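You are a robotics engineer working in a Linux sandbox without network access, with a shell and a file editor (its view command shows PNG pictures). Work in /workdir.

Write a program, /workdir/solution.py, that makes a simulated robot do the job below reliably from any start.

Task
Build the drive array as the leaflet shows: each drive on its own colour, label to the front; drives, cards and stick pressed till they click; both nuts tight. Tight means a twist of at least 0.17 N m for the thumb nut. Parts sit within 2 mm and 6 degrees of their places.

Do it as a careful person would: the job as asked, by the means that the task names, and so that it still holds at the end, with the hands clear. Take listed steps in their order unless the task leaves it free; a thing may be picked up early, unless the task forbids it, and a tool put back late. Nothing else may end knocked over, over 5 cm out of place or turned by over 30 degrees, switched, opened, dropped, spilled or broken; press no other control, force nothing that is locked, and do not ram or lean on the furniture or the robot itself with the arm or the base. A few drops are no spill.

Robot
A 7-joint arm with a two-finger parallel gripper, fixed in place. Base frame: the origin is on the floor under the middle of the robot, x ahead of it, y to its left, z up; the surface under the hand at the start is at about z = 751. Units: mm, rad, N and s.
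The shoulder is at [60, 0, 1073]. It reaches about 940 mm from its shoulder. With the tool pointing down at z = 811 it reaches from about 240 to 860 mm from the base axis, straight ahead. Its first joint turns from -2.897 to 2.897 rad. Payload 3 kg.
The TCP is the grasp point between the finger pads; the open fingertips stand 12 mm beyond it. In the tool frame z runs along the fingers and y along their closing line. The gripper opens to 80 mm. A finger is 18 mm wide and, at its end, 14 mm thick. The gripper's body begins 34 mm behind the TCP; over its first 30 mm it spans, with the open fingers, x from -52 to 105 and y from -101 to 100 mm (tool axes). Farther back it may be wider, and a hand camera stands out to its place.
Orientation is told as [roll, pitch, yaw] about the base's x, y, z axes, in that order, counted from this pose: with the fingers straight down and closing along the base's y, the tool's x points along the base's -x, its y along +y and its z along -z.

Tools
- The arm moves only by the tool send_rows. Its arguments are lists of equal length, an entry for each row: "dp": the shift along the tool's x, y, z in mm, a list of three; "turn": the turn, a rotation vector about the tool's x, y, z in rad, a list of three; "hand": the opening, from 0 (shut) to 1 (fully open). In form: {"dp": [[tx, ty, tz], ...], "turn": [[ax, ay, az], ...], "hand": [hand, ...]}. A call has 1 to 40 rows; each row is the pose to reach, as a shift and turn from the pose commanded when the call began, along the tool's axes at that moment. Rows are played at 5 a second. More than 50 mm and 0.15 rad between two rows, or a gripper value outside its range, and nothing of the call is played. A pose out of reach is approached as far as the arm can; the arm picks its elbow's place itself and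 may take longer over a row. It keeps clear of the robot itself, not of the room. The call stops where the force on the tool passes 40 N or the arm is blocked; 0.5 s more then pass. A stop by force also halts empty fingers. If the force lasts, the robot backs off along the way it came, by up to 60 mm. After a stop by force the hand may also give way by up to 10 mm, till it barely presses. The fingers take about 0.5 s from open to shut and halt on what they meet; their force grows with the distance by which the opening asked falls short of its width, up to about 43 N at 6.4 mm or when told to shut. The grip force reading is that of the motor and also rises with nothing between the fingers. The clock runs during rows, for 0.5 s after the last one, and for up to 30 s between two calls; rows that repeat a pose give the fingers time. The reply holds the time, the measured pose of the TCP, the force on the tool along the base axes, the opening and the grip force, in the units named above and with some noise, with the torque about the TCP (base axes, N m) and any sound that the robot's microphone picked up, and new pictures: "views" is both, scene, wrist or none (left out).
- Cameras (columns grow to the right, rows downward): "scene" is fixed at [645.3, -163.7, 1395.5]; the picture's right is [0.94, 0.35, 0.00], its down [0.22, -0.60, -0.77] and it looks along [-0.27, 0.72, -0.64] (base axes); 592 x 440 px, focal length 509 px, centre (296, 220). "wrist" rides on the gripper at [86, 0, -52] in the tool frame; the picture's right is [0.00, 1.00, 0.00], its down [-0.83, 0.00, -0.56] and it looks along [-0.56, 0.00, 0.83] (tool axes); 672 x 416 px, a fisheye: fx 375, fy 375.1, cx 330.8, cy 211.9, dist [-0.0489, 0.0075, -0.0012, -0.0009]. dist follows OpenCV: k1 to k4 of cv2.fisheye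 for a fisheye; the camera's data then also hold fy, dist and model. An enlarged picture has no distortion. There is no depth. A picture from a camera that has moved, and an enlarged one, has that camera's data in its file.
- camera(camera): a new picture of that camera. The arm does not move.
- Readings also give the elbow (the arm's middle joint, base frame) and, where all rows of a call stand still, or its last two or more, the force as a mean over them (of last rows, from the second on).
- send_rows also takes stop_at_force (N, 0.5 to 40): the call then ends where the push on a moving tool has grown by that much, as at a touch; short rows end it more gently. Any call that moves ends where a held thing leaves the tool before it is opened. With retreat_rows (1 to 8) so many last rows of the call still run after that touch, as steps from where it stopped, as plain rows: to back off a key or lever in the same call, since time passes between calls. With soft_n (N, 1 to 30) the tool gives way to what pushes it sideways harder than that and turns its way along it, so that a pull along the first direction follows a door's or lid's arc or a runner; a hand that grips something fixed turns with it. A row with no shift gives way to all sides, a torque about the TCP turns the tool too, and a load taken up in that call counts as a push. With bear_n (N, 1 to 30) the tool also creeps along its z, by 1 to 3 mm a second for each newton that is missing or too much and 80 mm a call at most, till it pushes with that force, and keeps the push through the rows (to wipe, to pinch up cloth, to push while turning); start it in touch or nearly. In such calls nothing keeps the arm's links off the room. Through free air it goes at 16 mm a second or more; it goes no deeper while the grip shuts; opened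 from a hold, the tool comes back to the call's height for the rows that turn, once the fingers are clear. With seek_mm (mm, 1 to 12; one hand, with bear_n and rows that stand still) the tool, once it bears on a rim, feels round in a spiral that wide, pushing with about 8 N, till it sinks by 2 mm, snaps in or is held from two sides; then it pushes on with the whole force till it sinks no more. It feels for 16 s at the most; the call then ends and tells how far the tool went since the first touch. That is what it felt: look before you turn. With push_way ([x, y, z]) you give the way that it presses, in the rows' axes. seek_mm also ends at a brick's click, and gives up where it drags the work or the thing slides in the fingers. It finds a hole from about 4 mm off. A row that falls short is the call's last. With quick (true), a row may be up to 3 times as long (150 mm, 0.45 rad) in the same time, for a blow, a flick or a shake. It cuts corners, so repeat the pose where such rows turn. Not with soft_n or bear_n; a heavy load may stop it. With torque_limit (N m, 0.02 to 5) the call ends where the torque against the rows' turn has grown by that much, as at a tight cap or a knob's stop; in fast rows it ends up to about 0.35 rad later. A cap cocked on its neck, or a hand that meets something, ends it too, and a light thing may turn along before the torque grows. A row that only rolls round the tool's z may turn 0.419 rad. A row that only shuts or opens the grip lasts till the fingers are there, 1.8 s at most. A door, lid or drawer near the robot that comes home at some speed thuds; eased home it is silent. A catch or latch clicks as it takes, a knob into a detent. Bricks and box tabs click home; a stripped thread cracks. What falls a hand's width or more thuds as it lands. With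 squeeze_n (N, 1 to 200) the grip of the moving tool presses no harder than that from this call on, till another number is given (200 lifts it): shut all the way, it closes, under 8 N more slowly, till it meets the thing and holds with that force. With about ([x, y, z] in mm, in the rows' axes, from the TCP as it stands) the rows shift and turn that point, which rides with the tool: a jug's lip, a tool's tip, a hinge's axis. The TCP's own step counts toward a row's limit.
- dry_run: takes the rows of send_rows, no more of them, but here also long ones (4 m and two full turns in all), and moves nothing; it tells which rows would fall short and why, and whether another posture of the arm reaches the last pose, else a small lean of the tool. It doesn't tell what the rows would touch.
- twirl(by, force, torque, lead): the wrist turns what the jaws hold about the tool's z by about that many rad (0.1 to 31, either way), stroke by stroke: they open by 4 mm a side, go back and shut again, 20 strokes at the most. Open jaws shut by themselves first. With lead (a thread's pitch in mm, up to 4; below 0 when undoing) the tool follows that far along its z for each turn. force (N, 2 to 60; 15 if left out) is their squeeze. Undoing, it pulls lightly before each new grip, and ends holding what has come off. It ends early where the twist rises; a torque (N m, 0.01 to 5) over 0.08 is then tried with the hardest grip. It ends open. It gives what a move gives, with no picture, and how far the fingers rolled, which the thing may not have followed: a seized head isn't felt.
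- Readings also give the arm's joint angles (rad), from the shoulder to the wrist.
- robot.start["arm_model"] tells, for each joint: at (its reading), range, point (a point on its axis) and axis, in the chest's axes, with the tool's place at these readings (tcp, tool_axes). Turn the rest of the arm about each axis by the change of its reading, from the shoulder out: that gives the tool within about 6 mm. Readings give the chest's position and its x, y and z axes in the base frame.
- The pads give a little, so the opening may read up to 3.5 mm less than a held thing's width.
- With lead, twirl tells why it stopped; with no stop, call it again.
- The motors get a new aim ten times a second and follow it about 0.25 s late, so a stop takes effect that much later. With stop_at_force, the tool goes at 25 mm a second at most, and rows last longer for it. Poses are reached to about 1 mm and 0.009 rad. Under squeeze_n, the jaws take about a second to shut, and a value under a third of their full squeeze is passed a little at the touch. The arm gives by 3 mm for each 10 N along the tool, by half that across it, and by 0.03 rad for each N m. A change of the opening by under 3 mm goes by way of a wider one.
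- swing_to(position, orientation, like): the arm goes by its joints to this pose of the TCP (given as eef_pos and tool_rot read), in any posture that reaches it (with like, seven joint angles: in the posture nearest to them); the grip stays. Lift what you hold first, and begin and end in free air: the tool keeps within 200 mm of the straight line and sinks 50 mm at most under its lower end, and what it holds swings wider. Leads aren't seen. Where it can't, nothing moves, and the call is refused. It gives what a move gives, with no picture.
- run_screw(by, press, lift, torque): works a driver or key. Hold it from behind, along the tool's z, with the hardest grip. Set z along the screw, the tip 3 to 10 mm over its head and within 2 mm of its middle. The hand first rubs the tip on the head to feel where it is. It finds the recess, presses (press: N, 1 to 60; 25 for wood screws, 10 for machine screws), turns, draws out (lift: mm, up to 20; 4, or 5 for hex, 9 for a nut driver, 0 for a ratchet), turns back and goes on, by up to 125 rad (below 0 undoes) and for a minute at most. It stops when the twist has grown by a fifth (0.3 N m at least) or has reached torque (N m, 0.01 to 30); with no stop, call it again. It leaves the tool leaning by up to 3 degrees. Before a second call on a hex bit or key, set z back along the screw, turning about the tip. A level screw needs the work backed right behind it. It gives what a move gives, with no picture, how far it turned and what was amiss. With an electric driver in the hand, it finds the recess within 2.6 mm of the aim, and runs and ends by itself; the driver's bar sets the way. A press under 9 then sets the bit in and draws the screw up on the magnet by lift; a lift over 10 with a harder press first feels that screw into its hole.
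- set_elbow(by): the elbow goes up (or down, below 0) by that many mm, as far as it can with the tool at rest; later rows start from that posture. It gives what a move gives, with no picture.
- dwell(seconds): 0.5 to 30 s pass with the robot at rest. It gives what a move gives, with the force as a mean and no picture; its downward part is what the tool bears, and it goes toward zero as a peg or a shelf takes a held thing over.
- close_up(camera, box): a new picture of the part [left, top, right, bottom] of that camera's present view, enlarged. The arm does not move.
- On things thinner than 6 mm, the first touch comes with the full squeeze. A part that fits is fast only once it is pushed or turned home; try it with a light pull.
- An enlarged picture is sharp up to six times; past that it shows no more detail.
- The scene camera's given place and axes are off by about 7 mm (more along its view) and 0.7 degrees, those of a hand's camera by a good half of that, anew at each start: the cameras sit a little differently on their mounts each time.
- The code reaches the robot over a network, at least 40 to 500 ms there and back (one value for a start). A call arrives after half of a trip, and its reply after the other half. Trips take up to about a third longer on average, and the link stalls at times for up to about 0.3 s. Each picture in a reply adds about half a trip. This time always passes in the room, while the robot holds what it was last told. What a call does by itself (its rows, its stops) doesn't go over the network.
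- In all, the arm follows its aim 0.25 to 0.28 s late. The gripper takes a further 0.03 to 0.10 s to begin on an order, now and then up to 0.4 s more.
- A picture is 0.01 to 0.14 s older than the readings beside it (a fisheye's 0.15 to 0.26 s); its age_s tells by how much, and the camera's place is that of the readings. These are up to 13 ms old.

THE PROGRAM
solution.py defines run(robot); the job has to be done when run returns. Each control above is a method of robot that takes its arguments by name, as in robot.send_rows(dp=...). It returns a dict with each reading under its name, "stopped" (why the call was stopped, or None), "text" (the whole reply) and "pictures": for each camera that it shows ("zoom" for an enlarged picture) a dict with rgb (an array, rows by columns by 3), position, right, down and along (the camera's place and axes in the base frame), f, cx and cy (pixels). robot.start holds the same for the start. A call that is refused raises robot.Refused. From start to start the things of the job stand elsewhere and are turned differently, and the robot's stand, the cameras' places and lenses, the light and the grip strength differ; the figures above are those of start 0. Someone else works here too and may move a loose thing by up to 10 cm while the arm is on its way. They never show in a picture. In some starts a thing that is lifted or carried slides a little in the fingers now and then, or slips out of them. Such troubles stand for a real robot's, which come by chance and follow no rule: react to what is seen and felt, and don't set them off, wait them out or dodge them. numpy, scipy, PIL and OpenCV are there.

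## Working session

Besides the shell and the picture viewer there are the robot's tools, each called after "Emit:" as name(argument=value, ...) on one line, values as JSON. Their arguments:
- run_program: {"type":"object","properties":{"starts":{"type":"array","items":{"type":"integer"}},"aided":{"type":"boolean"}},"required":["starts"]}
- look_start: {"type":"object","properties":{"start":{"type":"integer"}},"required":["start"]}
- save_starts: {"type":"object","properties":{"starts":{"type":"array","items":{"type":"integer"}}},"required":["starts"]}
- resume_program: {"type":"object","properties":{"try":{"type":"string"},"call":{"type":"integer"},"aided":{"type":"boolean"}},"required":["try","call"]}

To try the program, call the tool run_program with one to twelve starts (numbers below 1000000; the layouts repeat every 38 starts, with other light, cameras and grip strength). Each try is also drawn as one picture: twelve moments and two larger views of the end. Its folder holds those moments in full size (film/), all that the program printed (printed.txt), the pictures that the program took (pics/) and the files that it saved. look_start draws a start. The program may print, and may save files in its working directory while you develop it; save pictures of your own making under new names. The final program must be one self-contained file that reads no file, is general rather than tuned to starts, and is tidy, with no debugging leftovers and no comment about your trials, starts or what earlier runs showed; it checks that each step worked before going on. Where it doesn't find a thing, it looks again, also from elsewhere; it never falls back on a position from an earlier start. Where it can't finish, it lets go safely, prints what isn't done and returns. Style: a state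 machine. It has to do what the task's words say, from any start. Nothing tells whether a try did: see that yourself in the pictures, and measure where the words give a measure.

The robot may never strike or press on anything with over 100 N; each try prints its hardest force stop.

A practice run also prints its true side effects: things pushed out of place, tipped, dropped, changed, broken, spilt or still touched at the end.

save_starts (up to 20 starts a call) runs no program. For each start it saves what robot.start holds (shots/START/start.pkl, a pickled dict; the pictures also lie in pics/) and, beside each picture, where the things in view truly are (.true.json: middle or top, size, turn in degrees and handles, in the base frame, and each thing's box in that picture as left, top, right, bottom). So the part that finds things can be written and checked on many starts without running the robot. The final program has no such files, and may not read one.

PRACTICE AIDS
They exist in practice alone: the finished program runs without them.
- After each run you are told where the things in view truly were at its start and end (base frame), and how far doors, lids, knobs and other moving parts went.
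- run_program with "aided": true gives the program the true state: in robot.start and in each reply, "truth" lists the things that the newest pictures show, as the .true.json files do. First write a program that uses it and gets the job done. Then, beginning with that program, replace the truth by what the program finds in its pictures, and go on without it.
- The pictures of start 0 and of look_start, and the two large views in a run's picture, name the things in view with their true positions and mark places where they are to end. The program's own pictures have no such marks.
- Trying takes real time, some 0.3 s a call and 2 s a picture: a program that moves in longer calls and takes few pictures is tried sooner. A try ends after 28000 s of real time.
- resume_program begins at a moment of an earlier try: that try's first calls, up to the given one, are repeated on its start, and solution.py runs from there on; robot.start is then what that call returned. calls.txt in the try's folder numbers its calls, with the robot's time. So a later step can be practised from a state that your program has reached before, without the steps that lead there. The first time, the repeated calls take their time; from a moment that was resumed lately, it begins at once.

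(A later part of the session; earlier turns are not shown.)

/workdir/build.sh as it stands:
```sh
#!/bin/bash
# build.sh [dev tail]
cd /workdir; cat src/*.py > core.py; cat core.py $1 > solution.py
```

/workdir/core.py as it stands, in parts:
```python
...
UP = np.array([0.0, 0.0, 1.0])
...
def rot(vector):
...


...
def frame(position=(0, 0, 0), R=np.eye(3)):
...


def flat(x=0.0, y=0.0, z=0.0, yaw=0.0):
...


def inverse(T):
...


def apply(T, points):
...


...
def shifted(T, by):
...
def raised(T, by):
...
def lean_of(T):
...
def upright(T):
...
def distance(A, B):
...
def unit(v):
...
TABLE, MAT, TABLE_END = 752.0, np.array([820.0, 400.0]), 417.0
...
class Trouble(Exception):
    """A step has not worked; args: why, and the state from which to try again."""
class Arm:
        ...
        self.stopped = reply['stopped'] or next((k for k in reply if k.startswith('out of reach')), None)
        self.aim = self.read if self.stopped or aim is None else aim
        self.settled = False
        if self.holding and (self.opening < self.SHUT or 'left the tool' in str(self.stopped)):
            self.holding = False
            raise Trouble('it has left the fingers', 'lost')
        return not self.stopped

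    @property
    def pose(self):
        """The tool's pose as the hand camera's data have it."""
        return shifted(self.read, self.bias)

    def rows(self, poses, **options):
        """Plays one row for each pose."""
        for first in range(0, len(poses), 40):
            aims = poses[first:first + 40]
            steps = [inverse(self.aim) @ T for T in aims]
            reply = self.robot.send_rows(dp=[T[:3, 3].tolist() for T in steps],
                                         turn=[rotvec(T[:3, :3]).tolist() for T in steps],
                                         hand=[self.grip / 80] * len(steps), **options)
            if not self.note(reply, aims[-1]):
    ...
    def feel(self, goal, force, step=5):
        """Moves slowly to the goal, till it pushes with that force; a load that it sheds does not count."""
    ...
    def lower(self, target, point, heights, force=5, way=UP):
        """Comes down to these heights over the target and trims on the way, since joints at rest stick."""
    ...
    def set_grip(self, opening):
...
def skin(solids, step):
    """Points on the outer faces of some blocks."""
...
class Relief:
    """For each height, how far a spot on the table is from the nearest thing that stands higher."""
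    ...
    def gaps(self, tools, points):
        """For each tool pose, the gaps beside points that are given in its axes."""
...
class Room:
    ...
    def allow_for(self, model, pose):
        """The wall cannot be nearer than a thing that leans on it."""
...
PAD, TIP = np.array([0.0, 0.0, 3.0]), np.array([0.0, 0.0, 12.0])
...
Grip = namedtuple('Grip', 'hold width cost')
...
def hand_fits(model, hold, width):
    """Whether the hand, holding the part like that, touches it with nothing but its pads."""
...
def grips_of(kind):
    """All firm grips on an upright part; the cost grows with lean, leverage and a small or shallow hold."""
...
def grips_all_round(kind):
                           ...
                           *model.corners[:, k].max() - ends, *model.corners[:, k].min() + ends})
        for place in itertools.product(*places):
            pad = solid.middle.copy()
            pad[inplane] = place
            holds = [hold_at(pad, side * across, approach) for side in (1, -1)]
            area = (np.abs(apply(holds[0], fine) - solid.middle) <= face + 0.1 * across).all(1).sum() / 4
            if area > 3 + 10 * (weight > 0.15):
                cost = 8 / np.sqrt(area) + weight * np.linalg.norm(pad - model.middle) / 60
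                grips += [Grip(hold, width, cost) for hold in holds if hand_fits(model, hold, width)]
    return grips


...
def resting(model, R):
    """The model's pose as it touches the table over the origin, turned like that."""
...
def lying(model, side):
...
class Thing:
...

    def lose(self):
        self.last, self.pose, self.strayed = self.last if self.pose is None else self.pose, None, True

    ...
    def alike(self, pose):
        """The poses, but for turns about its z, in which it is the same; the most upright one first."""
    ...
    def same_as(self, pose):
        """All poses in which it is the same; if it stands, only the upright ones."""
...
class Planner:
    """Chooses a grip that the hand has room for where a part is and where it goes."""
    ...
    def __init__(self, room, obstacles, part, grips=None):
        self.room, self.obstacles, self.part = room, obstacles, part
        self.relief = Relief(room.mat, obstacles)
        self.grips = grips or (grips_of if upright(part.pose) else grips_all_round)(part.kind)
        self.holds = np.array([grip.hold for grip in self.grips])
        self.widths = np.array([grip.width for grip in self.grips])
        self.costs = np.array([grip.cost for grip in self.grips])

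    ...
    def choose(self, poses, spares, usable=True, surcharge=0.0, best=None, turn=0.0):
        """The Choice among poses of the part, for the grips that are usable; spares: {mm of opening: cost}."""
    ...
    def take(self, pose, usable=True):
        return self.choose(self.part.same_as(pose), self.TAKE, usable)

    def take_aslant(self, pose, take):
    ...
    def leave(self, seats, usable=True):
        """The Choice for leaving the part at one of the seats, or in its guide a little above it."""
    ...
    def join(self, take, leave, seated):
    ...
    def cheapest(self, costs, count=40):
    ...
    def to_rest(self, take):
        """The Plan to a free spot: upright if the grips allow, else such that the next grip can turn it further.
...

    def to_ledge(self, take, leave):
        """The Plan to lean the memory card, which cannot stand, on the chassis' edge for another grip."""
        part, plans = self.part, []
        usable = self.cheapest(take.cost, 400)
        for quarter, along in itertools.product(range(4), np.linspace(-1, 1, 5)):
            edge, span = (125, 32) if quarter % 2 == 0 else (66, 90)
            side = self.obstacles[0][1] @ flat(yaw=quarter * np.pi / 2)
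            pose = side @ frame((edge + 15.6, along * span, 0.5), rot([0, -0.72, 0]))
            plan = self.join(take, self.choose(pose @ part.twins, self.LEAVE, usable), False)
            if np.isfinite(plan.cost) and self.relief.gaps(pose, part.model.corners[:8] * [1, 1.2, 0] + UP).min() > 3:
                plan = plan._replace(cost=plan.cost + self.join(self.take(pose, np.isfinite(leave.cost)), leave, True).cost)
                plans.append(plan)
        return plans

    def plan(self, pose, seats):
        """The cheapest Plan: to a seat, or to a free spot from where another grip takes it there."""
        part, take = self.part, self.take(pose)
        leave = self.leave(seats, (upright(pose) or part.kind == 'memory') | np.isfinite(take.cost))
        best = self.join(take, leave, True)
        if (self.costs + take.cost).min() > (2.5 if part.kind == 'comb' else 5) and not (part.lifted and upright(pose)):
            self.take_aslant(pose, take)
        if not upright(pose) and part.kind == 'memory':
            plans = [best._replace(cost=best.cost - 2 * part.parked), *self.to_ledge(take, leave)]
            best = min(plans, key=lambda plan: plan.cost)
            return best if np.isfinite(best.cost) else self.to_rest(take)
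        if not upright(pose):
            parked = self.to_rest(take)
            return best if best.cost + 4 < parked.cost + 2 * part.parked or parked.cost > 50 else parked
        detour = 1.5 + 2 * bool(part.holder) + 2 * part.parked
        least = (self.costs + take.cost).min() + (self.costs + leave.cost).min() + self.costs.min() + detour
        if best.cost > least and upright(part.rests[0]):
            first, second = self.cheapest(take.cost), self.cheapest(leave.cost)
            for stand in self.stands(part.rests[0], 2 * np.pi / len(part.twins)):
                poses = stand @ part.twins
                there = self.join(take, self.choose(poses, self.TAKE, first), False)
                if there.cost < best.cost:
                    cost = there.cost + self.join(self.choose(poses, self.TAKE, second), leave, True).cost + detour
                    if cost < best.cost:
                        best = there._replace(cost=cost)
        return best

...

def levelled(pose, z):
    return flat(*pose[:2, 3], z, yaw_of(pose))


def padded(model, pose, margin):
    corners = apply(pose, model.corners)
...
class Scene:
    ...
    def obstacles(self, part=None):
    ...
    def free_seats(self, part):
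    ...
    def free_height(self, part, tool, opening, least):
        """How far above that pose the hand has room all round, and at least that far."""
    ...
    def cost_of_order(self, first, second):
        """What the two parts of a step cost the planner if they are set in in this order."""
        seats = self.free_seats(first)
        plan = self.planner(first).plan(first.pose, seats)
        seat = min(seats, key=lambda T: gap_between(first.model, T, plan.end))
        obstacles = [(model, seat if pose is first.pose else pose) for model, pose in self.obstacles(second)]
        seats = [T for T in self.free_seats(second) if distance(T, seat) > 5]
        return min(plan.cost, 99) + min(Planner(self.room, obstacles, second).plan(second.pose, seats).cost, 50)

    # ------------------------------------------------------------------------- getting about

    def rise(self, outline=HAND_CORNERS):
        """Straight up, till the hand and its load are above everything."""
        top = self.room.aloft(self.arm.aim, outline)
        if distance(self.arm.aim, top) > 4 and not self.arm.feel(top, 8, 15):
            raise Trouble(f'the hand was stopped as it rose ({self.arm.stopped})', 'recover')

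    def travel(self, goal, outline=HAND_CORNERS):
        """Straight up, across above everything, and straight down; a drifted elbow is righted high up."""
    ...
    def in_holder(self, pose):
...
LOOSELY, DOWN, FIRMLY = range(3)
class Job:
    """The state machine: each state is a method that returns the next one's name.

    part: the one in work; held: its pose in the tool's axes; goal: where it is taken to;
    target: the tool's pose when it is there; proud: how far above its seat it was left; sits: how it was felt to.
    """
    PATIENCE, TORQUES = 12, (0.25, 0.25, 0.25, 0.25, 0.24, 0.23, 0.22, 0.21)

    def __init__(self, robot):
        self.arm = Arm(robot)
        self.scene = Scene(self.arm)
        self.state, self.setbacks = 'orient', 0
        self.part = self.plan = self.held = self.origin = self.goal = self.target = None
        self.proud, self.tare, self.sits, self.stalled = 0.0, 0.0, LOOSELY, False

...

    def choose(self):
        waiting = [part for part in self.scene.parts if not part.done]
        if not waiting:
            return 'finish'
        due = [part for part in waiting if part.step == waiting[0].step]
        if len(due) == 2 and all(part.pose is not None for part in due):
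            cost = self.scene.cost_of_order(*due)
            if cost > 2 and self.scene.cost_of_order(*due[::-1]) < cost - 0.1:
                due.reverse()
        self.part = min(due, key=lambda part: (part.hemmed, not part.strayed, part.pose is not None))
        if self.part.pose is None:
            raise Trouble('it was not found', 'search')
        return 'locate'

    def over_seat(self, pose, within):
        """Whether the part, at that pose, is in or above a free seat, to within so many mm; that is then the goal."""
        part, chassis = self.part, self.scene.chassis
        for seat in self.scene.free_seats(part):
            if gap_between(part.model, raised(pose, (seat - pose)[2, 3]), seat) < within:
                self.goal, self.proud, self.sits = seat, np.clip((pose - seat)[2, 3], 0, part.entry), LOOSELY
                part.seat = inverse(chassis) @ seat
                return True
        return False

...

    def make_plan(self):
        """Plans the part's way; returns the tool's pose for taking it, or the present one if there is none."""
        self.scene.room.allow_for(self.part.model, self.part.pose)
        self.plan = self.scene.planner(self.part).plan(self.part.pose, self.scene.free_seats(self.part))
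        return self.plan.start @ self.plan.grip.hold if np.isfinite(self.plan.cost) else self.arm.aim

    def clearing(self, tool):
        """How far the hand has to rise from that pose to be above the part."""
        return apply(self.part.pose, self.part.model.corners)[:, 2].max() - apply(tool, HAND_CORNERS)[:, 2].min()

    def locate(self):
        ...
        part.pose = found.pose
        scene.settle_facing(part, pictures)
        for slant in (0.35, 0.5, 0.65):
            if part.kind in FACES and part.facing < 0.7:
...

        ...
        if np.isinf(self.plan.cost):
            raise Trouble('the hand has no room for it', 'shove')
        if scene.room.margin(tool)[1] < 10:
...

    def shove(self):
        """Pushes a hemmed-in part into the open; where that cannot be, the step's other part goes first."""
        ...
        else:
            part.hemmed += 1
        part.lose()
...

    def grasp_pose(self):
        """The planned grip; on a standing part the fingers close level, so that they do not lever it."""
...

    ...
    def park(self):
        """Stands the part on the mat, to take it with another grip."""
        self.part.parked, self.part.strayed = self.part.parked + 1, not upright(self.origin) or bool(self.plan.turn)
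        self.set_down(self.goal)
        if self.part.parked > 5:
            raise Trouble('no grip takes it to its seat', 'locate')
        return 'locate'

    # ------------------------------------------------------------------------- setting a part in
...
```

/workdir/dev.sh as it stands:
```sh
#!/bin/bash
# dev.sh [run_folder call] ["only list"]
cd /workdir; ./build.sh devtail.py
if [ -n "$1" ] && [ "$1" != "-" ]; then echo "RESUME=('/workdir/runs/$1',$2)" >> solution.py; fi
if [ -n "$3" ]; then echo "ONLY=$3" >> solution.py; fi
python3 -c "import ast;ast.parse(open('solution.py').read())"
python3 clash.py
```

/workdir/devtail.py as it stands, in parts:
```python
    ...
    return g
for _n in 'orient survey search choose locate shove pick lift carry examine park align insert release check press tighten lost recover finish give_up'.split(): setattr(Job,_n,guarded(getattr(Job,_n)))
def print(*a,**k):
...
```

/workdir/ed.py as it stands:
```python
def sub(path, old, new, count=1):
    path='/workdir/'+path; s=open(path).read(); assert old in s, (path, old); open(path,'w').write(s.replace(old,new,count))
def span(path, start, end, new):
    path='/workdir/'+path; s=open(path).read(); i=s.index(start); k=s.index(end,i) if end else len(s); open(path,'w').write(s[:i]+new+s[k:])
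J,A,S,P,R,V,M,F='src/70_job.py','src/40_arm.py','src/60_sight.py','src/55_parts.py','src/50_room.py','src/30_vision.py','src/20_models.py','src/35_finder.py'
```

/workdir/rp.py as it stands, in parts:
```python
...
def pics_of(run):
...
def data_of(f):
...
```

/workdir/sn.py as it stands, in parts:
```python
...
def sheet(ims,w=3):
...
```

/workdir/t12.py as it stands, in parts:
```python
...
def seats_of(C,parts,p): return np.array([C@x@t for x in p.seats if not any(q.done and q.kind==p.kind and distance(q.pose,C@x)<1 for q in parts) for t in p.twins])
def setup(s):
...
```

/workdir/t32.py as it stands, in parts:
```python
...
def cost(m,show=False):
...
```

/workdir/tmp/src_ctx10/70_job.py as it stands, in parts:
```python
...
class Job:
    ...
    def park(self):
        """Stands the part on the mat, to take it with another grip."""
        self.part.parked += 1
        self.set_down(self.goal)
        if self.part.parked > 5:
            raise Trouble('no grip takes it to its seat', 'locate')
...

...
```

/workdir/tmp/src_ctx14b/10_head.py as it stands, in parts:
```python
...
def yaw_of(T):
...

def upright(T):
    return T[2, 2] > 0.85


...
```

```bash
cd /workdir; cat tmp/a.txt; cat t28.py; cat > e1.py <<'EOF'
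from ed import *
span(P,"    def to_ledge(self, take, leave):","    def plan(self, pose, seats):",'''    def to_ledge(self, take, leave):
        """The Plans to lean the memory card, which cannot stand, on the chassis' edge for another grip.

        If that grip does not take it to its seat either, the card has at least to get steeper.
        """
        part, plans = self.part, []
        usable, now = self.cheapest(take.cost, 400), lean_of(part.alike(part.pose)[0])
        for quarter, along, lean in itertools.product(range(4), np.linspace(-1, 1, 5), (0.72, 0.5, 0.28)):
            edge, span = (125, 32) if quarter % 2 == 0 else (66, 90)
            foot = self.obstacles[0][1] @ flat(yaw=quarter * np.pi / 2) @ flat(edge + 3.6 + 13.6 * np.tan(lean), along * span)
            pose, settled = (foot @ frame(0.5 * UP, rot([0, -angle, 0])) for angle in (lean, lean + 0.1))
            plan = self.join(take, self.choose(pose @ part.twins, self.LEAVE, usable), False)
            if np.isfinite(plan.cost) and self.relief.gaps(pose, part.model.corners[:8] * [1, 1.2, 0] + UP).min() > 1.5:
                onward = self.join(self.take(settled, np.isfinite(leave.cost)), leave, True).cost
                plans.append(plan._replace(cost=plan.cost + min(onward, 20 + 20 * lean if lean < now - 0.2 else np.inf)))
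        return plans

''')
sub(P,'''        self.grips = grips or (grips_of if upright(part.pose) else grips_all_round)(part.kind)
''','''        self.grips = grips or (grips_all_round if part.fallen else grips_of)(part.kind)
''')
sub(P,'''        if not upright(pose) and part.kind == 'memory':
''','''        if part.fallen and part.kind == 'memory':
''')
sub(P,'''    def lose(self):''','''    @property
    def fallen(self):
        """Whether it lies or leans; the memory card is fallen unless a slot holds it."""
        return not upright(self.pose) or (self.kind == 'memory' and lean_of(self.pose) > 0.17)

    def lose(self):''')
sub(J,'''        self.part.parked, self.part.strayed = self.part.parked + 1, not upright(self.origin) or bool(self.plan.turn)
''','''        self.part.parked += 1
        self.part.strayed = not upright(self.origin) or bool(self.plan.turn) or lean_of(self.goal) > 0.1
''')
EOF
python3 e1.py; ./build.sh
```

```text
from t12 import *
np.set_printoptions(precision=1,suppress=True)
rng=np.random.default_rng(int(sys.argv[1])); kinds=sys.argv[2].split(',')
def settle(T):
    k=np.abs(T[2,:3]).argmax(); v=T[:3,k]*np.sign(T[2,k]); R=rot(np.cross(v,UP))@T[:3,:3]; R=rot(np.cross(R[:,k]*np.sign(T[2,k]),UP))@R; return resting(p.model,R)
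def side(T): k=np.abs(T[2,:3]).argmax(); return ('XYU' if T[2,k]>0 else 'xyz')[k]
for kind in kinds:
    t0=time.time(); g=grips_all_round(kind); print(kind,len(g),'%.1fs'%(time.time()-t0))
    for sd in KINDS[kind].sides:
      for rep in range(int(sys.argv[3])):
        s=int(rng.integers(38)); C,parts,room=setup(s); P=[p for p in parts if p.kind==kind]
        if not P: continue
        p=P[0]
        for q in parts:
            if q.step<p.step: q.pose=seats_of(C,parts,q)[0]; q.done=True
        rel=Relief(room.mat,obstacles(C,parts,p))
        while True:
            T=flat(*(p.pose[:2,3]+rng.normal(0,60,2)),752,rng.uniform(0,6.3))@lying(p.model,sd); m=apply(inverse(room.mat),apply(T,p.model.corners))
            if rel.gaps(raised(T,1),skin(p.model.solids,5)).min()>3 and (np.abs(m[:,:2])<MAT/2).all(): break
        p.pose=T; out=[]
        for k in range(3):
            t0=time.time(); r=Planner(room,obstacles(C,parts,p),p).plan(p.pose,seats_of(C,parts,p))
            if np.isinf(r.cost): out.append('NONE take%.1f'%Planner(room,obstacles(C,parts,p),p).take(p.pose).cost.min()); break
            a,b=r.start@r.grip.hold,r.end@r.grip.hold
            out.append('%s>%s %.1f(g%.1f) w%d %d/%d %.0fs'%(side(p.pose),'SEAT' if r.seated else side(r.end),r.cost,r.grip.cost,r.grip.width,np.degrees(np.arccos(-a[2,2]))*np.sign(a[2,0]),np.degrees(np.arccos(-b[2,2]))*np.sign(b[2,0]),time.time()-t0))
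            if r.seated or upright(r.end): break
            p.pose=r.end if kind=='memory' and r.end[2,2]>.5 else flat(*r.end[:2,3],752,0)@settle(r.end); p.parked+=1
        print('  ',s,'r%d'%np.linalg.norm(T[:2,3]-[60,0]),' | '.join(out),flush=True)
```

```bash
cd /workdir; ps aux | grep t84 | head -3; cat tmp/a.txt; cat > t86.py <<'EOF'
from t12 import *
np.set_printoptions(precision=1,suppress=True)
rng=np.random.default_rng(int(sys.argv[1]))
for s in range(int(sys.argv[2]),38,int(sys.argv[3])):
        C,parts,room=setup(s); P=[p for p in parts if p.kind=='memory']
        if not P: continue
        p=P[0]; first=rng.random()<0.4
        for q in parts:
            if q.kind=='battery' and first: q.pose=seats_of(C,parts,q)[0]; q.done=True
        rel=Relief(room.mat,obstacles(C,parts,p))
        while True:
            T=flat(*(p.pose[:2,3]+rng.normal(0,90,2)),752,rng.uniform(0,6.3))@lying(p.model,'x'); m=apply(inverse(room.mat),apply(T,p.model.corners))
            if rel.gaps(raised(T,1),skin(p.model.solids,5)).min()>3 and (np.abs(m[:,:2])<MAT/2).all(): break
        p.pose=T; out=[]
        for k in range(5):
            t0=time.time(); r=Planner(room,obstacles(C,parts,p),p).plan(p.pose,seats_of(C,parts,p))
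            if np.isinf(r.cost): out.append('NONE take%.1f'%Planner(room,obstacles(C,parts,p),p).take(p.pose).cost.min()); break
            a,b=r.start@r.grip.hold,r.end@r.grip.hold
            out.append('%s %.1f(g%.1f) w%d %d/%d %.0fs'%('SEAT' if r.seated else 'L%.0f'%np.degrees(lean_of(r.end)),r.cost,r.grip.cost,r.grip.width,np.degrees(np.arccos(-a[2,2]))*np.sign(a[2,0]),np.degrees(np.arccos(-b[2,2]))*np.sign(b[2,0]),time.time()-t0))
            if r.seated: break
            if r.end[2,2]>.5:
                ax=unit(np.cross(UP,r.end[:3,2])); p.pose=frame(r.end[:3,3],rot(ax*rng.uniform(0.05,0.15))@r.end[:3,:3])
            else: p.pose=flat(*r.end[:2,3],752,0)@resting(p.model,rot(np.cross(r.end[:3,0]*np.sign(r.end[2,0]),UP))@r.end[:3,:3])
            p.parked+=1
        print('  ',s,'B'*first,' | '.join(out),flush=True)
EOF
timeout 400 python3 t86.py 1 0 3
```

```text
agent    16206  0.0  0.0   4320  2704 ?        S    12:16   0:00 grep t84
   0  L29 9.4(g3.6) w68 -22/38 18s | SEAT 2.6(g3.6) w68 12/-22 8s
   3 B L16 30.6(g4.3) w68 45/-28 4s | L90 12.2(g4.3) w68 -21/45 12s | L16 30.4(g4.3) w68 45/-28 4s | L90 12.3(g4.3) w68 -22/45 11s | L16 30.4(g4.3) w68 45/-28 3s
   6  NONE takeinf
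   9  L41 37.3(g2.2) w68 -7/41 4s | L16 7.0(g4.3) w68 1/-28 6s | SEAT -1.8(g2.2) w68 15/-7 9s
   12 B L29 35.0(g3.0) w68 -14/46 3s | L16 29.9(g4.3) w68 0/-21 4s | L90 11.9(g4.3) w68 -24/45 10s | L16 29.9(g4.3) w68 45/-28 3s | L90 11.8(g3.6) w68 44/-22 7s
   15 B L41 41.3(g3.6) w68 22/-26 2s | L16 32.0(g3.4) w68 -4/-36 3s | L90 13.4(g4.3) w68 -23/45 5s | L29 34.7(g4.3) w68 45/-16 2s | L16 29.3(g3.4) w68 -5/-21 3s
   18 B L90 10.4(g1.6) w30 0/0 7s | L16 30.5(g4.3) w68 45/-28 3s | L90 11.7(g3.8) w68 46/-22 6s | L16 30.4(g4.3) w68 45/-28 3s | L90 11.2(g3.6) w68 43/-22 6s
   21  L29 8.8(g3.0) w68 -14/46 2s | SEAT 2.2(g3.4) w68 4/37 5s
   24  L90 9.7(g1.6) w68 0/0 8s | L16 8.4(g3.8) w68 -22/51 3s | SEAT 0.2(g3.0) w68 8/-14 5s
   27  L41 38.4(g2.2) w68 -7/41 2s | L16 29.9(g4.3) w68 3/-28 3s | L90 12.1(g3.6) w68 43/-22 6s | L29 34.0(g3.8) w68 -22/38 2s | L16 29.0(g3.4) w68 -15/-36 4s
   30  L29 33.9(g2.6) w68 -7/53 3s | L16 7.6(g3.4) w68 12/28 5s | SEAT -0.2(g3.2) w68 11/-7 5s
   33  L41 39.2(g3.6) w68 22/-26 2s | L16 29.9(g4.3) w68 8/-21 3s | L16 6.3(g2.2) w68 -11/-8 4s | SEAT -2.3(g3.2) w68 15/-7 3s
   36 B L29 37.0(g4.3) w68 45/-16 4s | L16 29.2(g3.6) w68 9/-6 3s | L90 13.0(g4.3) w68 -24/45 4s | L29 34.3(g4.3) w68 45/-16 3s | L16 29.3(g3.6) w68 10/-6 2s
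```

```bash
cd /workdir; cat tmp/a.txt; cat > e1.py <<'EOF'
from ed import *
sub(P,'''        return self.choose(self.part.same_as(pose), self.TAKE, usable)
''','''        """The Choice for taking the part; fingers that shut on the leaning memory card may stand it on its foot."""
        best, lean = self.choose(self.part.same_as(pose), self.TAKE, usable), lean_of(pose)
        if self.part.kind == 'memory' and 0.17 < lean < 0.62:
            stood, spare = levelled(pose, pose[2, 3]) @ self.part.twins, 60 * np.sin(lean) + 7
            self.choose(stood, {spare: 0}, usable & (self.widths == 4), 6 * max(lean - 0.4, 0), best)
        return best
''')
sub(P,"lean_of(part.alike(part.pose)[0])","lean_of(part.pose)")
sub(P,"np.linspace(-1, 1, 5), (0.72","np.linspace(-1, 1, 7), (0.72")
sub(P,'''                grips += [Grip(hold, width, cost) for hold in holds if hand_fits(model, hold, width)]
    return grips
''','''                grips += [Grip(hold, width, cost) for hold in holds if hand_fits(model, hold, width)]
    return grips + grips_of(kind) * (kind == 'memory')
''')
sub(S,'''def levelled(pose, z):
    return flat(*pose[:2, 3], z, yaw_of(pose))


''','')
sub('src/10_head.py','''def upright(T):''','''def levelled(T, z):
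    return flat(*T[:2, 3], z, yaw_of(T))


def upright(T):''')
EOF
python3 e1.py; ./build.sh; grep -n -A2 "def yaw_of" src/10_head.py; timeout 500 python3 t86.py 1 0 3; cat tmp/a.txt
```

```text
044_start301 659_wrist.json guess [-66. 277.  47.] [ 0.49 -0.77  0.41] 80s [16, 257, 265, 371, 54, 262, 302]
044_start301 693_wrist.json guess [1. 3. 5.] [-0.99 -0.04 -0.09] 86s [173, 436, 225, 54, 381, 262, 16]
044_start301 724_wrist.json guess [ 0.  0. -1.] [0.93 0.37 0.03] 62s [57, 17, 292, 265, 309, 79, 115]
044_start301 754_wrist.json guess [-386.   19.   49.] [ 0.36 -0.32  0.88] 70s [477, 410, 17, 205, 249, 147, 54]
044_start301 786_wrist.json guess [ 0.  1. -1.] [0.93 0.36 0.05] 71s [470, 15, 58, 277, 427, 261, 509]
044_start301 817_wrist.json guess [ 0.  0. -1.] [0.93 0.37 0.03] 120s [11, 54, 214, 248, 188, 79, 368]
65:def yaw_of(T):
66-    return np.arctan2(T[1, 0], T[0, 0])
67-
   0  L29 8.2(g3.6) w68 -22/38 14s | SEAT 1.4(g2.0) w4 0/0 8s
   3 B L16 30.6(g4.3) w68 45/-28 3s | L90 12.2(g4.3) w68 -21/45 9s | L16 30.4(g4.3) w68 45/-28 3s | L90 12.3(g4.3) w68 -22/45 7s | L16 30.4(g4.3) w68 45/-28 3s
   6  NONE takeinf
   9  L41 37.3(g2.2) w68 -7/41 2s | L16 6.5(g4.3) w68 1/-28 5s | SEAT -1.8(g2.0) w4 0/0 8s
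   12 B L29 35.0(g3.0) w68 -14/46 3s | L16 29.9(g4.3) w68 0/-21 5s | L90 11.9(g4.3) w68 -24/45 8s | L16 29.9(g4.3) w68 45/-28 3s | L90 11.8(g3.6) w68 44/-22 6s
   15 B L41 40.0(g3.6) w68 22/-26 2s | L16 31.2(g4.3) w68 10/-21 3s | L90 12.3(g4.3) w68 -23/45 6s | L29 34.4(g4.3) w68 45/-16 3s | L16 29.3(g3.6) w68 9/-6 5s
   18 B L90 10.4(g1.6) w30 0/0 6s | L29 8.8(g3.6) w68 -22/38 4s | SEAT 0.9(g3.2) w4 21/21 6s
   21  L29 7.0(g3.0) w68 -14/46 5s | SEAT 1.4(g2.0) w4 0/0 9s
   24 B L90 10.2(g1.8) w30 0/0 7s | L16 6.4(g4.3) w68 45/-28 5s | SEAT -1.9(g2.0) w4 0/0 10s
   27  L41 38.3(g2.2) w68 -7/41 3s | L16 29.9(g4.3) w68 3/-28 4s | L16 7.2(g3.0) w68 8/1 6s | L16 6.0(g2.2) w68 16/8 5s | SEAT -4.3(g2.3) w68 13/-7 5s
   30  L29 9.6(g2.6) w68 -7/53 4s | SEAT 3.3(g2.5) w4 21/21 10s
   33 B L29 34.0(g2.6) w68 -7/53 3s | L29 10.9(g3.0) w68 17/13 4s | SEAT 3.5(g3.6) w4 36/36 3s
   36  L29 35.6(g4.3) w68 45/-16 4s | L16 7.4(g4.0) w68 2/-13 5s | SEAT -0.8(g2.5) w68 -5/14 6s
044_start301 659_wrist.json guess [-66. 277.  47.] [ 0.49 -0.77  0.41] 80s [16, 257, 265, 371, 54, 262, 302]
044_start301 693_wrist.json guess [1. 3. 5.] [-0.99 -0.04 -0.09] 86s [173, 436, 225, 54, 381, 262, 16]
044_start301 724_wrist.json guess [ 0.  0. -1.] [0.93 0.37 0.03] 62s [57, 17, 292, 265, 309, 79, 115]
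044_start301 754_wrist.json guess [-386.   19.   49.] [ 0.36 -0.32  0.88] 70s [477, 410, 17, 205, 249, 147, 54]
044_start301 786_wrist.json guess [ 0.  1. -1.] [0.93 0.36 0.05] 71s [470, 15, 58, 277, 427, 261, 509]
044_start301 817_wrist.json guess [ 0.  0. -1.] [0.93 0.37 0.03] 120s [11, 54, 214, 248, 188, 79, 368]
```

```bash
cd /workdir; cat > t87.py <<'EOF'
from t12 import *
np.set_printoptions(precision=1,suppress=True)
for s in map(int,sys.argv[1:]):
    C,parts,room=setup(s); p=[p for p in parts if p.kind=='memory'][0]; T0=p.pose
    for first in (0,1):
        for q in parts:
            if q.kind=='battery' and first: q.pose=seats_of(C,parts,q)[0]; q.done=True
        p.pose=T0; r=Planner(room,obstacles(C,parts,p),p).plan(p.pose,seats_of(C,parts,p))
        p.pose=flat(*T0[:2,3],752)@lying(p.model,'x'); pl=Planner(room,obstacles(C,parts,p),p); leave=pl.leave(seats_of(C,parts,p)); ok=np.isfinite(leave.cost)
        print(s,first,'normal %.1f w%d'%(r.cost,r.grip.width),[(w,int((ok&(pl.widths==w)).sum())) for w in np.unique(pl.widths)],sorted(set(np.round(np.degrees([lean_of(h) for h in pl.holds[ok&(pl.widths==4)]])).tolist())))
        out=[]
        for quarter in range(4):
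          row=''
          for along in np.linspace(-1,1,7):
            edge,span=(125,32) if quarter%2==0 else (66,90); lean=0.28
            foot=C@flat(yaw=quarter*np.pi/2)@flat(edge+3.6+13.6*np.tan(lean),along*span); T=foot@frame(0.5*UP,rot([0,-lean-0.1,0]))
            t=pl.take(T); row+='%d/%d '%((np.isfinite(t.cost)&(pl.widths<5)).sum(),np.isfinite(t.cost+leave.cost).sum())
          out.append(row)
        print('    ',' | '.join(out))
EOF
python3 t87.py 3 12 15 27
```

```text
3 0 normal 1.1 w68 [(np.float64(1.4), 12), (np.float64(3.8), 0), (np.float64(4.0), 0), (np.float64(30.0), 0), (np.float64(68.0), 74)] []
     2/6 2/6 2/0 0/0 0/0 0/6 0/6  | 0/19 0/8 0/5 0/17 0/5 6/6 7/15  | 0/16 0/16 0/0 0/0 0/0 0/23 0/25  | 16/19 16/6 4/5 0/17 7/5 18/3 36/15 
3 1 normal inf w4 [(np.float64(1.4), 0), (np.float64(3.8), 0), (np.float64(4.0), 0), (np.float64(30.0), 0), (np.float64(68.0), 0)] []
     2/0 2/0 2/0 0/0 0/0 0/0 0/0  | 0/0 0/0 0/0 0/0 0/0 6/0 7/0  | 0/0 0/0 0/0 0/0 0/0 0/0 0/0  | 5/0 5/0 2/0 0/0 7/0 18/0 36/0 
12 0 normal 1.1 w68 [(np.float64(1.4), 0), (np.float64(3.8), 0), (np.float64(4.0), 0), (np.float64(30.0), 0), (np.float64(68.0), 41)] []
     0/0 0/0 0/0 0/0 0/0 0/0 0/0  | 0/0 0/0 0/0 0/0 2/0 14/0 15/0  | 0/0 0/0 0/0 0/0 0/0 0/4 0/6  | 12/0 10/0 3/0 0/0 5/0 13/0 17/0 
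12 1 normal inf w4 [(np.float64(1.4), 0), (np.float64(3.8), 0), (np.float64(4.0), 0), (np.float64(30.0), 0), (np.float64(68.0), 0)] []
     0/0 0/0 0/0 0/0 0/0 0/0 0/0  | 0/0 0/0 0/0 0/0 2/0 10/0 11/0  | 0/0 0/0 0/0 0/0 0/0 0/0 0/0  | 5/0 4/0 1/0 0/0 7/0 17/0 34/0 
15 0 normal 1.1 w68 [(np.float64(1.4), 0), (np.float64(3.8), 0), (np.float64(4.0), 0), (np.float64(30.0), 0), (np.float64(68.0), 67)] []
     0/8 0/8 0/0 0/0 0/0 0/10 5/8  | 0/14 0/6 0/5 0/12 4/5 16/4 19/2  | 0/12 0/12 0/0 0/0 0/0 0/19 0/19  | 26/14 22/6 4/5 0/10 4/5 9/2 19/0 
15 1 normal inf w4 [(np.float64(1.4), 0), (np.float64(3.8), 0), (np.float64(4.0), 0), (np.float64(30.0), 0), (np.float64(68.0), 0)] []
     0/0 0/0 0/0 0/0 0/0 0/0 5/0  | 0/0 0/0 0/0 0/0 3/0 10/0 13/0  | 0/0 0/0 0/0 0/0 0/0 0/0 0/0  | 11/0 7/0 2/0 0/0 4/0 9/0 19/0 
27 0 normal 1.4 w68 [(np.float64(1.4), 16), (np.float64(3.8), 0), (np.float64(4.0), 0), (np.float64(30.0), 0), (np.float64(68.0), 22)] []
     0/0 0/0 0/0 0/0 0/0 0/3 15/0  | 0/0 0/0 0/0 0/0 2/0 11/0 13/0  | 0/0 0/0 0/0 0/0 0/0 0/0 0/0  | 10/0 8/0 2/0 0/0 0/0 0/0 9/0 
27 1 normal inf w4 [(np.float64(1.4), 16), (np.float64(3.8), 0), (np.float64(4.0), 0), (np.float64(30.0), 0), (np.float64(68.0), 0)] []
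     0/0 0/0 0/0 0/0 0/0 0/0 15/0  | 0/0 0/0 0/0 0/0 2/0 8/0 10/0  | 0/0 0/0 0/0 0/0 0/0 0/0 0/0  | 5/0 4/0 1/0 0/0 0/0 0/0 9/0 
```

```bash
cd /workdir; cat > t88.py <<'EOF'
from rp import *
run=sys.argv[1]; fs=pics_of(run); a,b,st=map(int,sys.argv[2:5]); ims=[]
sel=[f for f in fs if a<=int(re.findall(r'/(\d+)_',f)[-1])<=b and 'zoom' in f][::st]
for f in sel[:30]:
    im=data_of(f)['rgb']; s=224/max(im.shape[:2]); im=cv2.resize(im,None,fx=s,fy=s,interpolation=cv2.INTER_AREA); o=np.zeros((224,224,3),np.uint8); o[:im.shape[0],:im.shape[1]]=np.uint8(255*(im/255.)**0.7)
    cv2.putText(o,re.findall(r'/(\d+)_',f)[-1],(3,14),0,0.5,(255,255,0),1); ims.append(o)
sheet(ims,6)
EOF
python3 t88.py 044_start307 75 330 2
```

```text
(no output)
```

View /workdir/tmp/v.png

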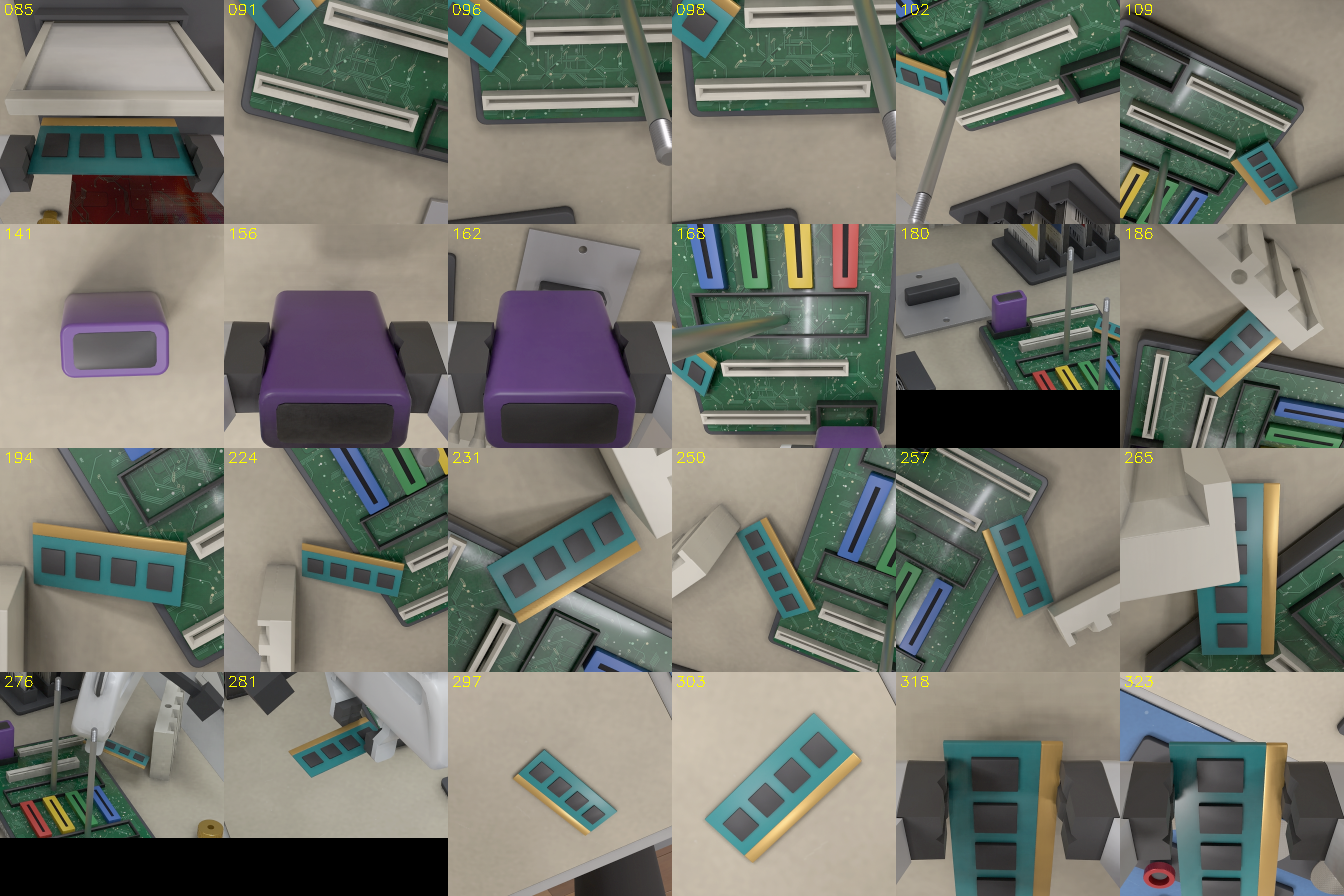

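```bash
cd /workdir; cat > e1.py <<'EOF'
from ed import *
sub(S,'''    # ------------------------------------------------------------------------- getting about
''','''    def without(self, part, other):
        """The obstacles to a part if the other one were gone."""
        return [(model, pose) for model, pose in self.obstacles(part) if pose is not other.pose]

    def bars(self, first, second):
        """Whether the hand would have no room at the second part's seat once the first one is set in."""
        if first.kind == second.kind:
            return False
        obstacles = self.without(second, first) + [(first.model, self.free_seats(first)[0])]
        leave = Planner(self.room, obstacles, second, grips_of(second.kind)).leave(self.free_seats(second))
        return np.isinf(leave.cost.min())

    def in_the_way(self, part):
        """A loose part near this one that can be moved, and without which the hand would have room; or None."""
        loose = [p for p in self.parts if not (p is part or p.done or p.lifted or p.pose is None)]
        for other in sorted(loose, key=lambda p: distance(p.pose, part.pose))[:3]:
            if (np.isfinite(Planner(self.room, self.without(part, other), part).take(part.pose).cost.min())
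                    and np.isfinite(self.planner(other).take(other.pose).cost.min())):
                return other
        return None

    # ------------------------------------------------------------------------- getting about
''')
sub(S,'''        obstacles = [(model, seat if pose is first.pose else pose) for model, pose in self.obstacles(second)]
''','''        obstacles = self.without(second, first) + [(first.model, seat)]
''')
span(J,"    def choose(self):","    def over_seat(",'''    def choose(self):
        """Takes the next part in the leaflet; of a step's two, first the one that leaves the other more room."""
        scene = self.scene
        waiting = [part for part in scene.parts if not part.done]
        if not waiting:
            return 'finish'
        due = [part for part in waiting if part.step == waiting[0].step]
        if len(due) == 2 and not any(part.strayed or part.pose is None for part in due):
            cost = scene.cost_of_order(*due)
            if cost > 2 and scene.cost_of_order(*due[::-1]) < cost - 0.1:
                due.reverse()
        self.part, self.aside = min(due, key=lambda part: (
            any(scene.bars(part, other) for other in due), part.hemmed, not part.strayed, part.pose is not None)), False
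        if self.part.pose is None:
            raise Trouble('it was not found', 'search')
        return 'locate'

''')
span(J,"    def make_plan(self):","    def clearing(",'''    def make_plan(self):
        """Plans the part's way; returns the tool's pose for taking it, or the present one if there is none."""
        part, scene = self.part, self.scene
        scene.room.allow_for(part.model, part.pose)
        planner = scene.planner(part)
        self.plan = planner.to_rest(planner.take(part.pose)) if self.aside else planner.plan(part.pose, scene.free_seats(part))
        return self.plan.start @ self.plan.grip.hold if np.isfinite(self.plan.cost) else self.arm.aim

''')
span(J,"    def shove(self):","    def grasp_pose(",'''    def make_room(self):
        """A hemmed-in part is pushed into the open, or its neighbour is put aside, or the step's other part goes first."""
        part, scene = self.part, self.scene
        self.plan = None if scene.in_holder(part.pose) else scene.planner(part).shove(part.pose)
        neighbour = None if self.aside or (self.plan and not part.hemmed) else scene.in_the_way(part)
        part.hemmed += 1 if neighbour or self.plan is None else 0.5
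        if neighbour:
            self.part, self.aside = neighbour, True
            return 'locate'
        if self.plan:
            return 'shove'
        part.lose()
        return 'search'

    def shove(self):
        part, scene, arm, plan = self.part, self.scene, self.arm, self.plan
        tool, way = plan.start @ plan.grip.hold, (plan.end - plan.start)[:3, 3] * [1, 1, 0]
        arm.set_grip(0)
        scene.travel(raised(tool, scene.free_height(part, tool, 0, self.clearing(tool) + 20)))
        if arm.lower(tool, TIP, (self.clearing(tool) + 8, 8, 3, 0.5), 3):
            arm.feel(shifted(arm.aim, way + 3 * unit(way)), 6, 4)
            part.pose = plan.end
            arm.feel(shifted(arm.aim, -2 * unit(way)), 6)
        part.lose()
        return 'search'

''')
sub(J,"part.hemmed += 1 if neighbour or self.plan is None else 0.5","part.hemmed += 1")
sub(J,"part.hemmed, not part.strayed","part.hemmed // 2, not part.strayed")
sub(J,"raise Trouble('the hand has no room for it', 'shove')","raise Trouble('the hand has no room for it', 'make_room')")
sub(J,'''        if self.part.parked > 5:
            raise Trouble('no grip takes it to its seat', 'locate')
        return 'locate'
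''','''        if self.part.parked > 5:
            raise Trouble('no grip takes it to its seat', 'locate')
        return 'choose' if self.aside else 'locate'
''')
sub(J,'''        """Stands the part on the mat, to take it with another grip."""''','''        """Stands the part on the mat, out of the way or to take it with another grip."""''')
sub(J,"self.proud, self.tare, self.sits, self.stalled = 0.0, 0.0, LOOSELY, False","self.proud, self.tare, self.sits, self.stalled, self.aside = 0.0, 0.0, LOOSELY, False, False")
sub(J,'''proud: how far above its seat it was left; sits: how it was felt to.
''','''proud: how far above its seat it was left; sits: how it was felt to;
    stalled: whether it has met something on its way; aside: whether it is only moved out of another part's way.
''')
sub('devtail.py',"locate shove pick","locate make_room shove pick")
EOF
python3 e1.py; ./build.sh; python3 lint.py core.py; ./dev.sh - - "['memory']"; echo "DROPS=dict(memory=1)" >> solution.py
```

```text
undefined set()
unused ['run']
unknown attrs {'mean'}
unread attrs set()
free gather {'pictures', 'floor', 'model', 'others'}
free posed {'basis', 'start', 'sights'}
free misfit {'sets', 'posed', 'doubt'}
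unused local scores {'total'}
free pair {'posts'}
free blocked {'self', 'surface'}
free merit {'things', 'board', 'self', 'outline'}
free merit {'others', 'floor', 'model', 'part'}
free settled {'pictures', 'model', 'others'}
free merit {'corners', 'pictures', 'middle', 'others'}
free merit {'slant', 'part', 'normal', 'others', 'probes'}
long [1614, 2334]
```

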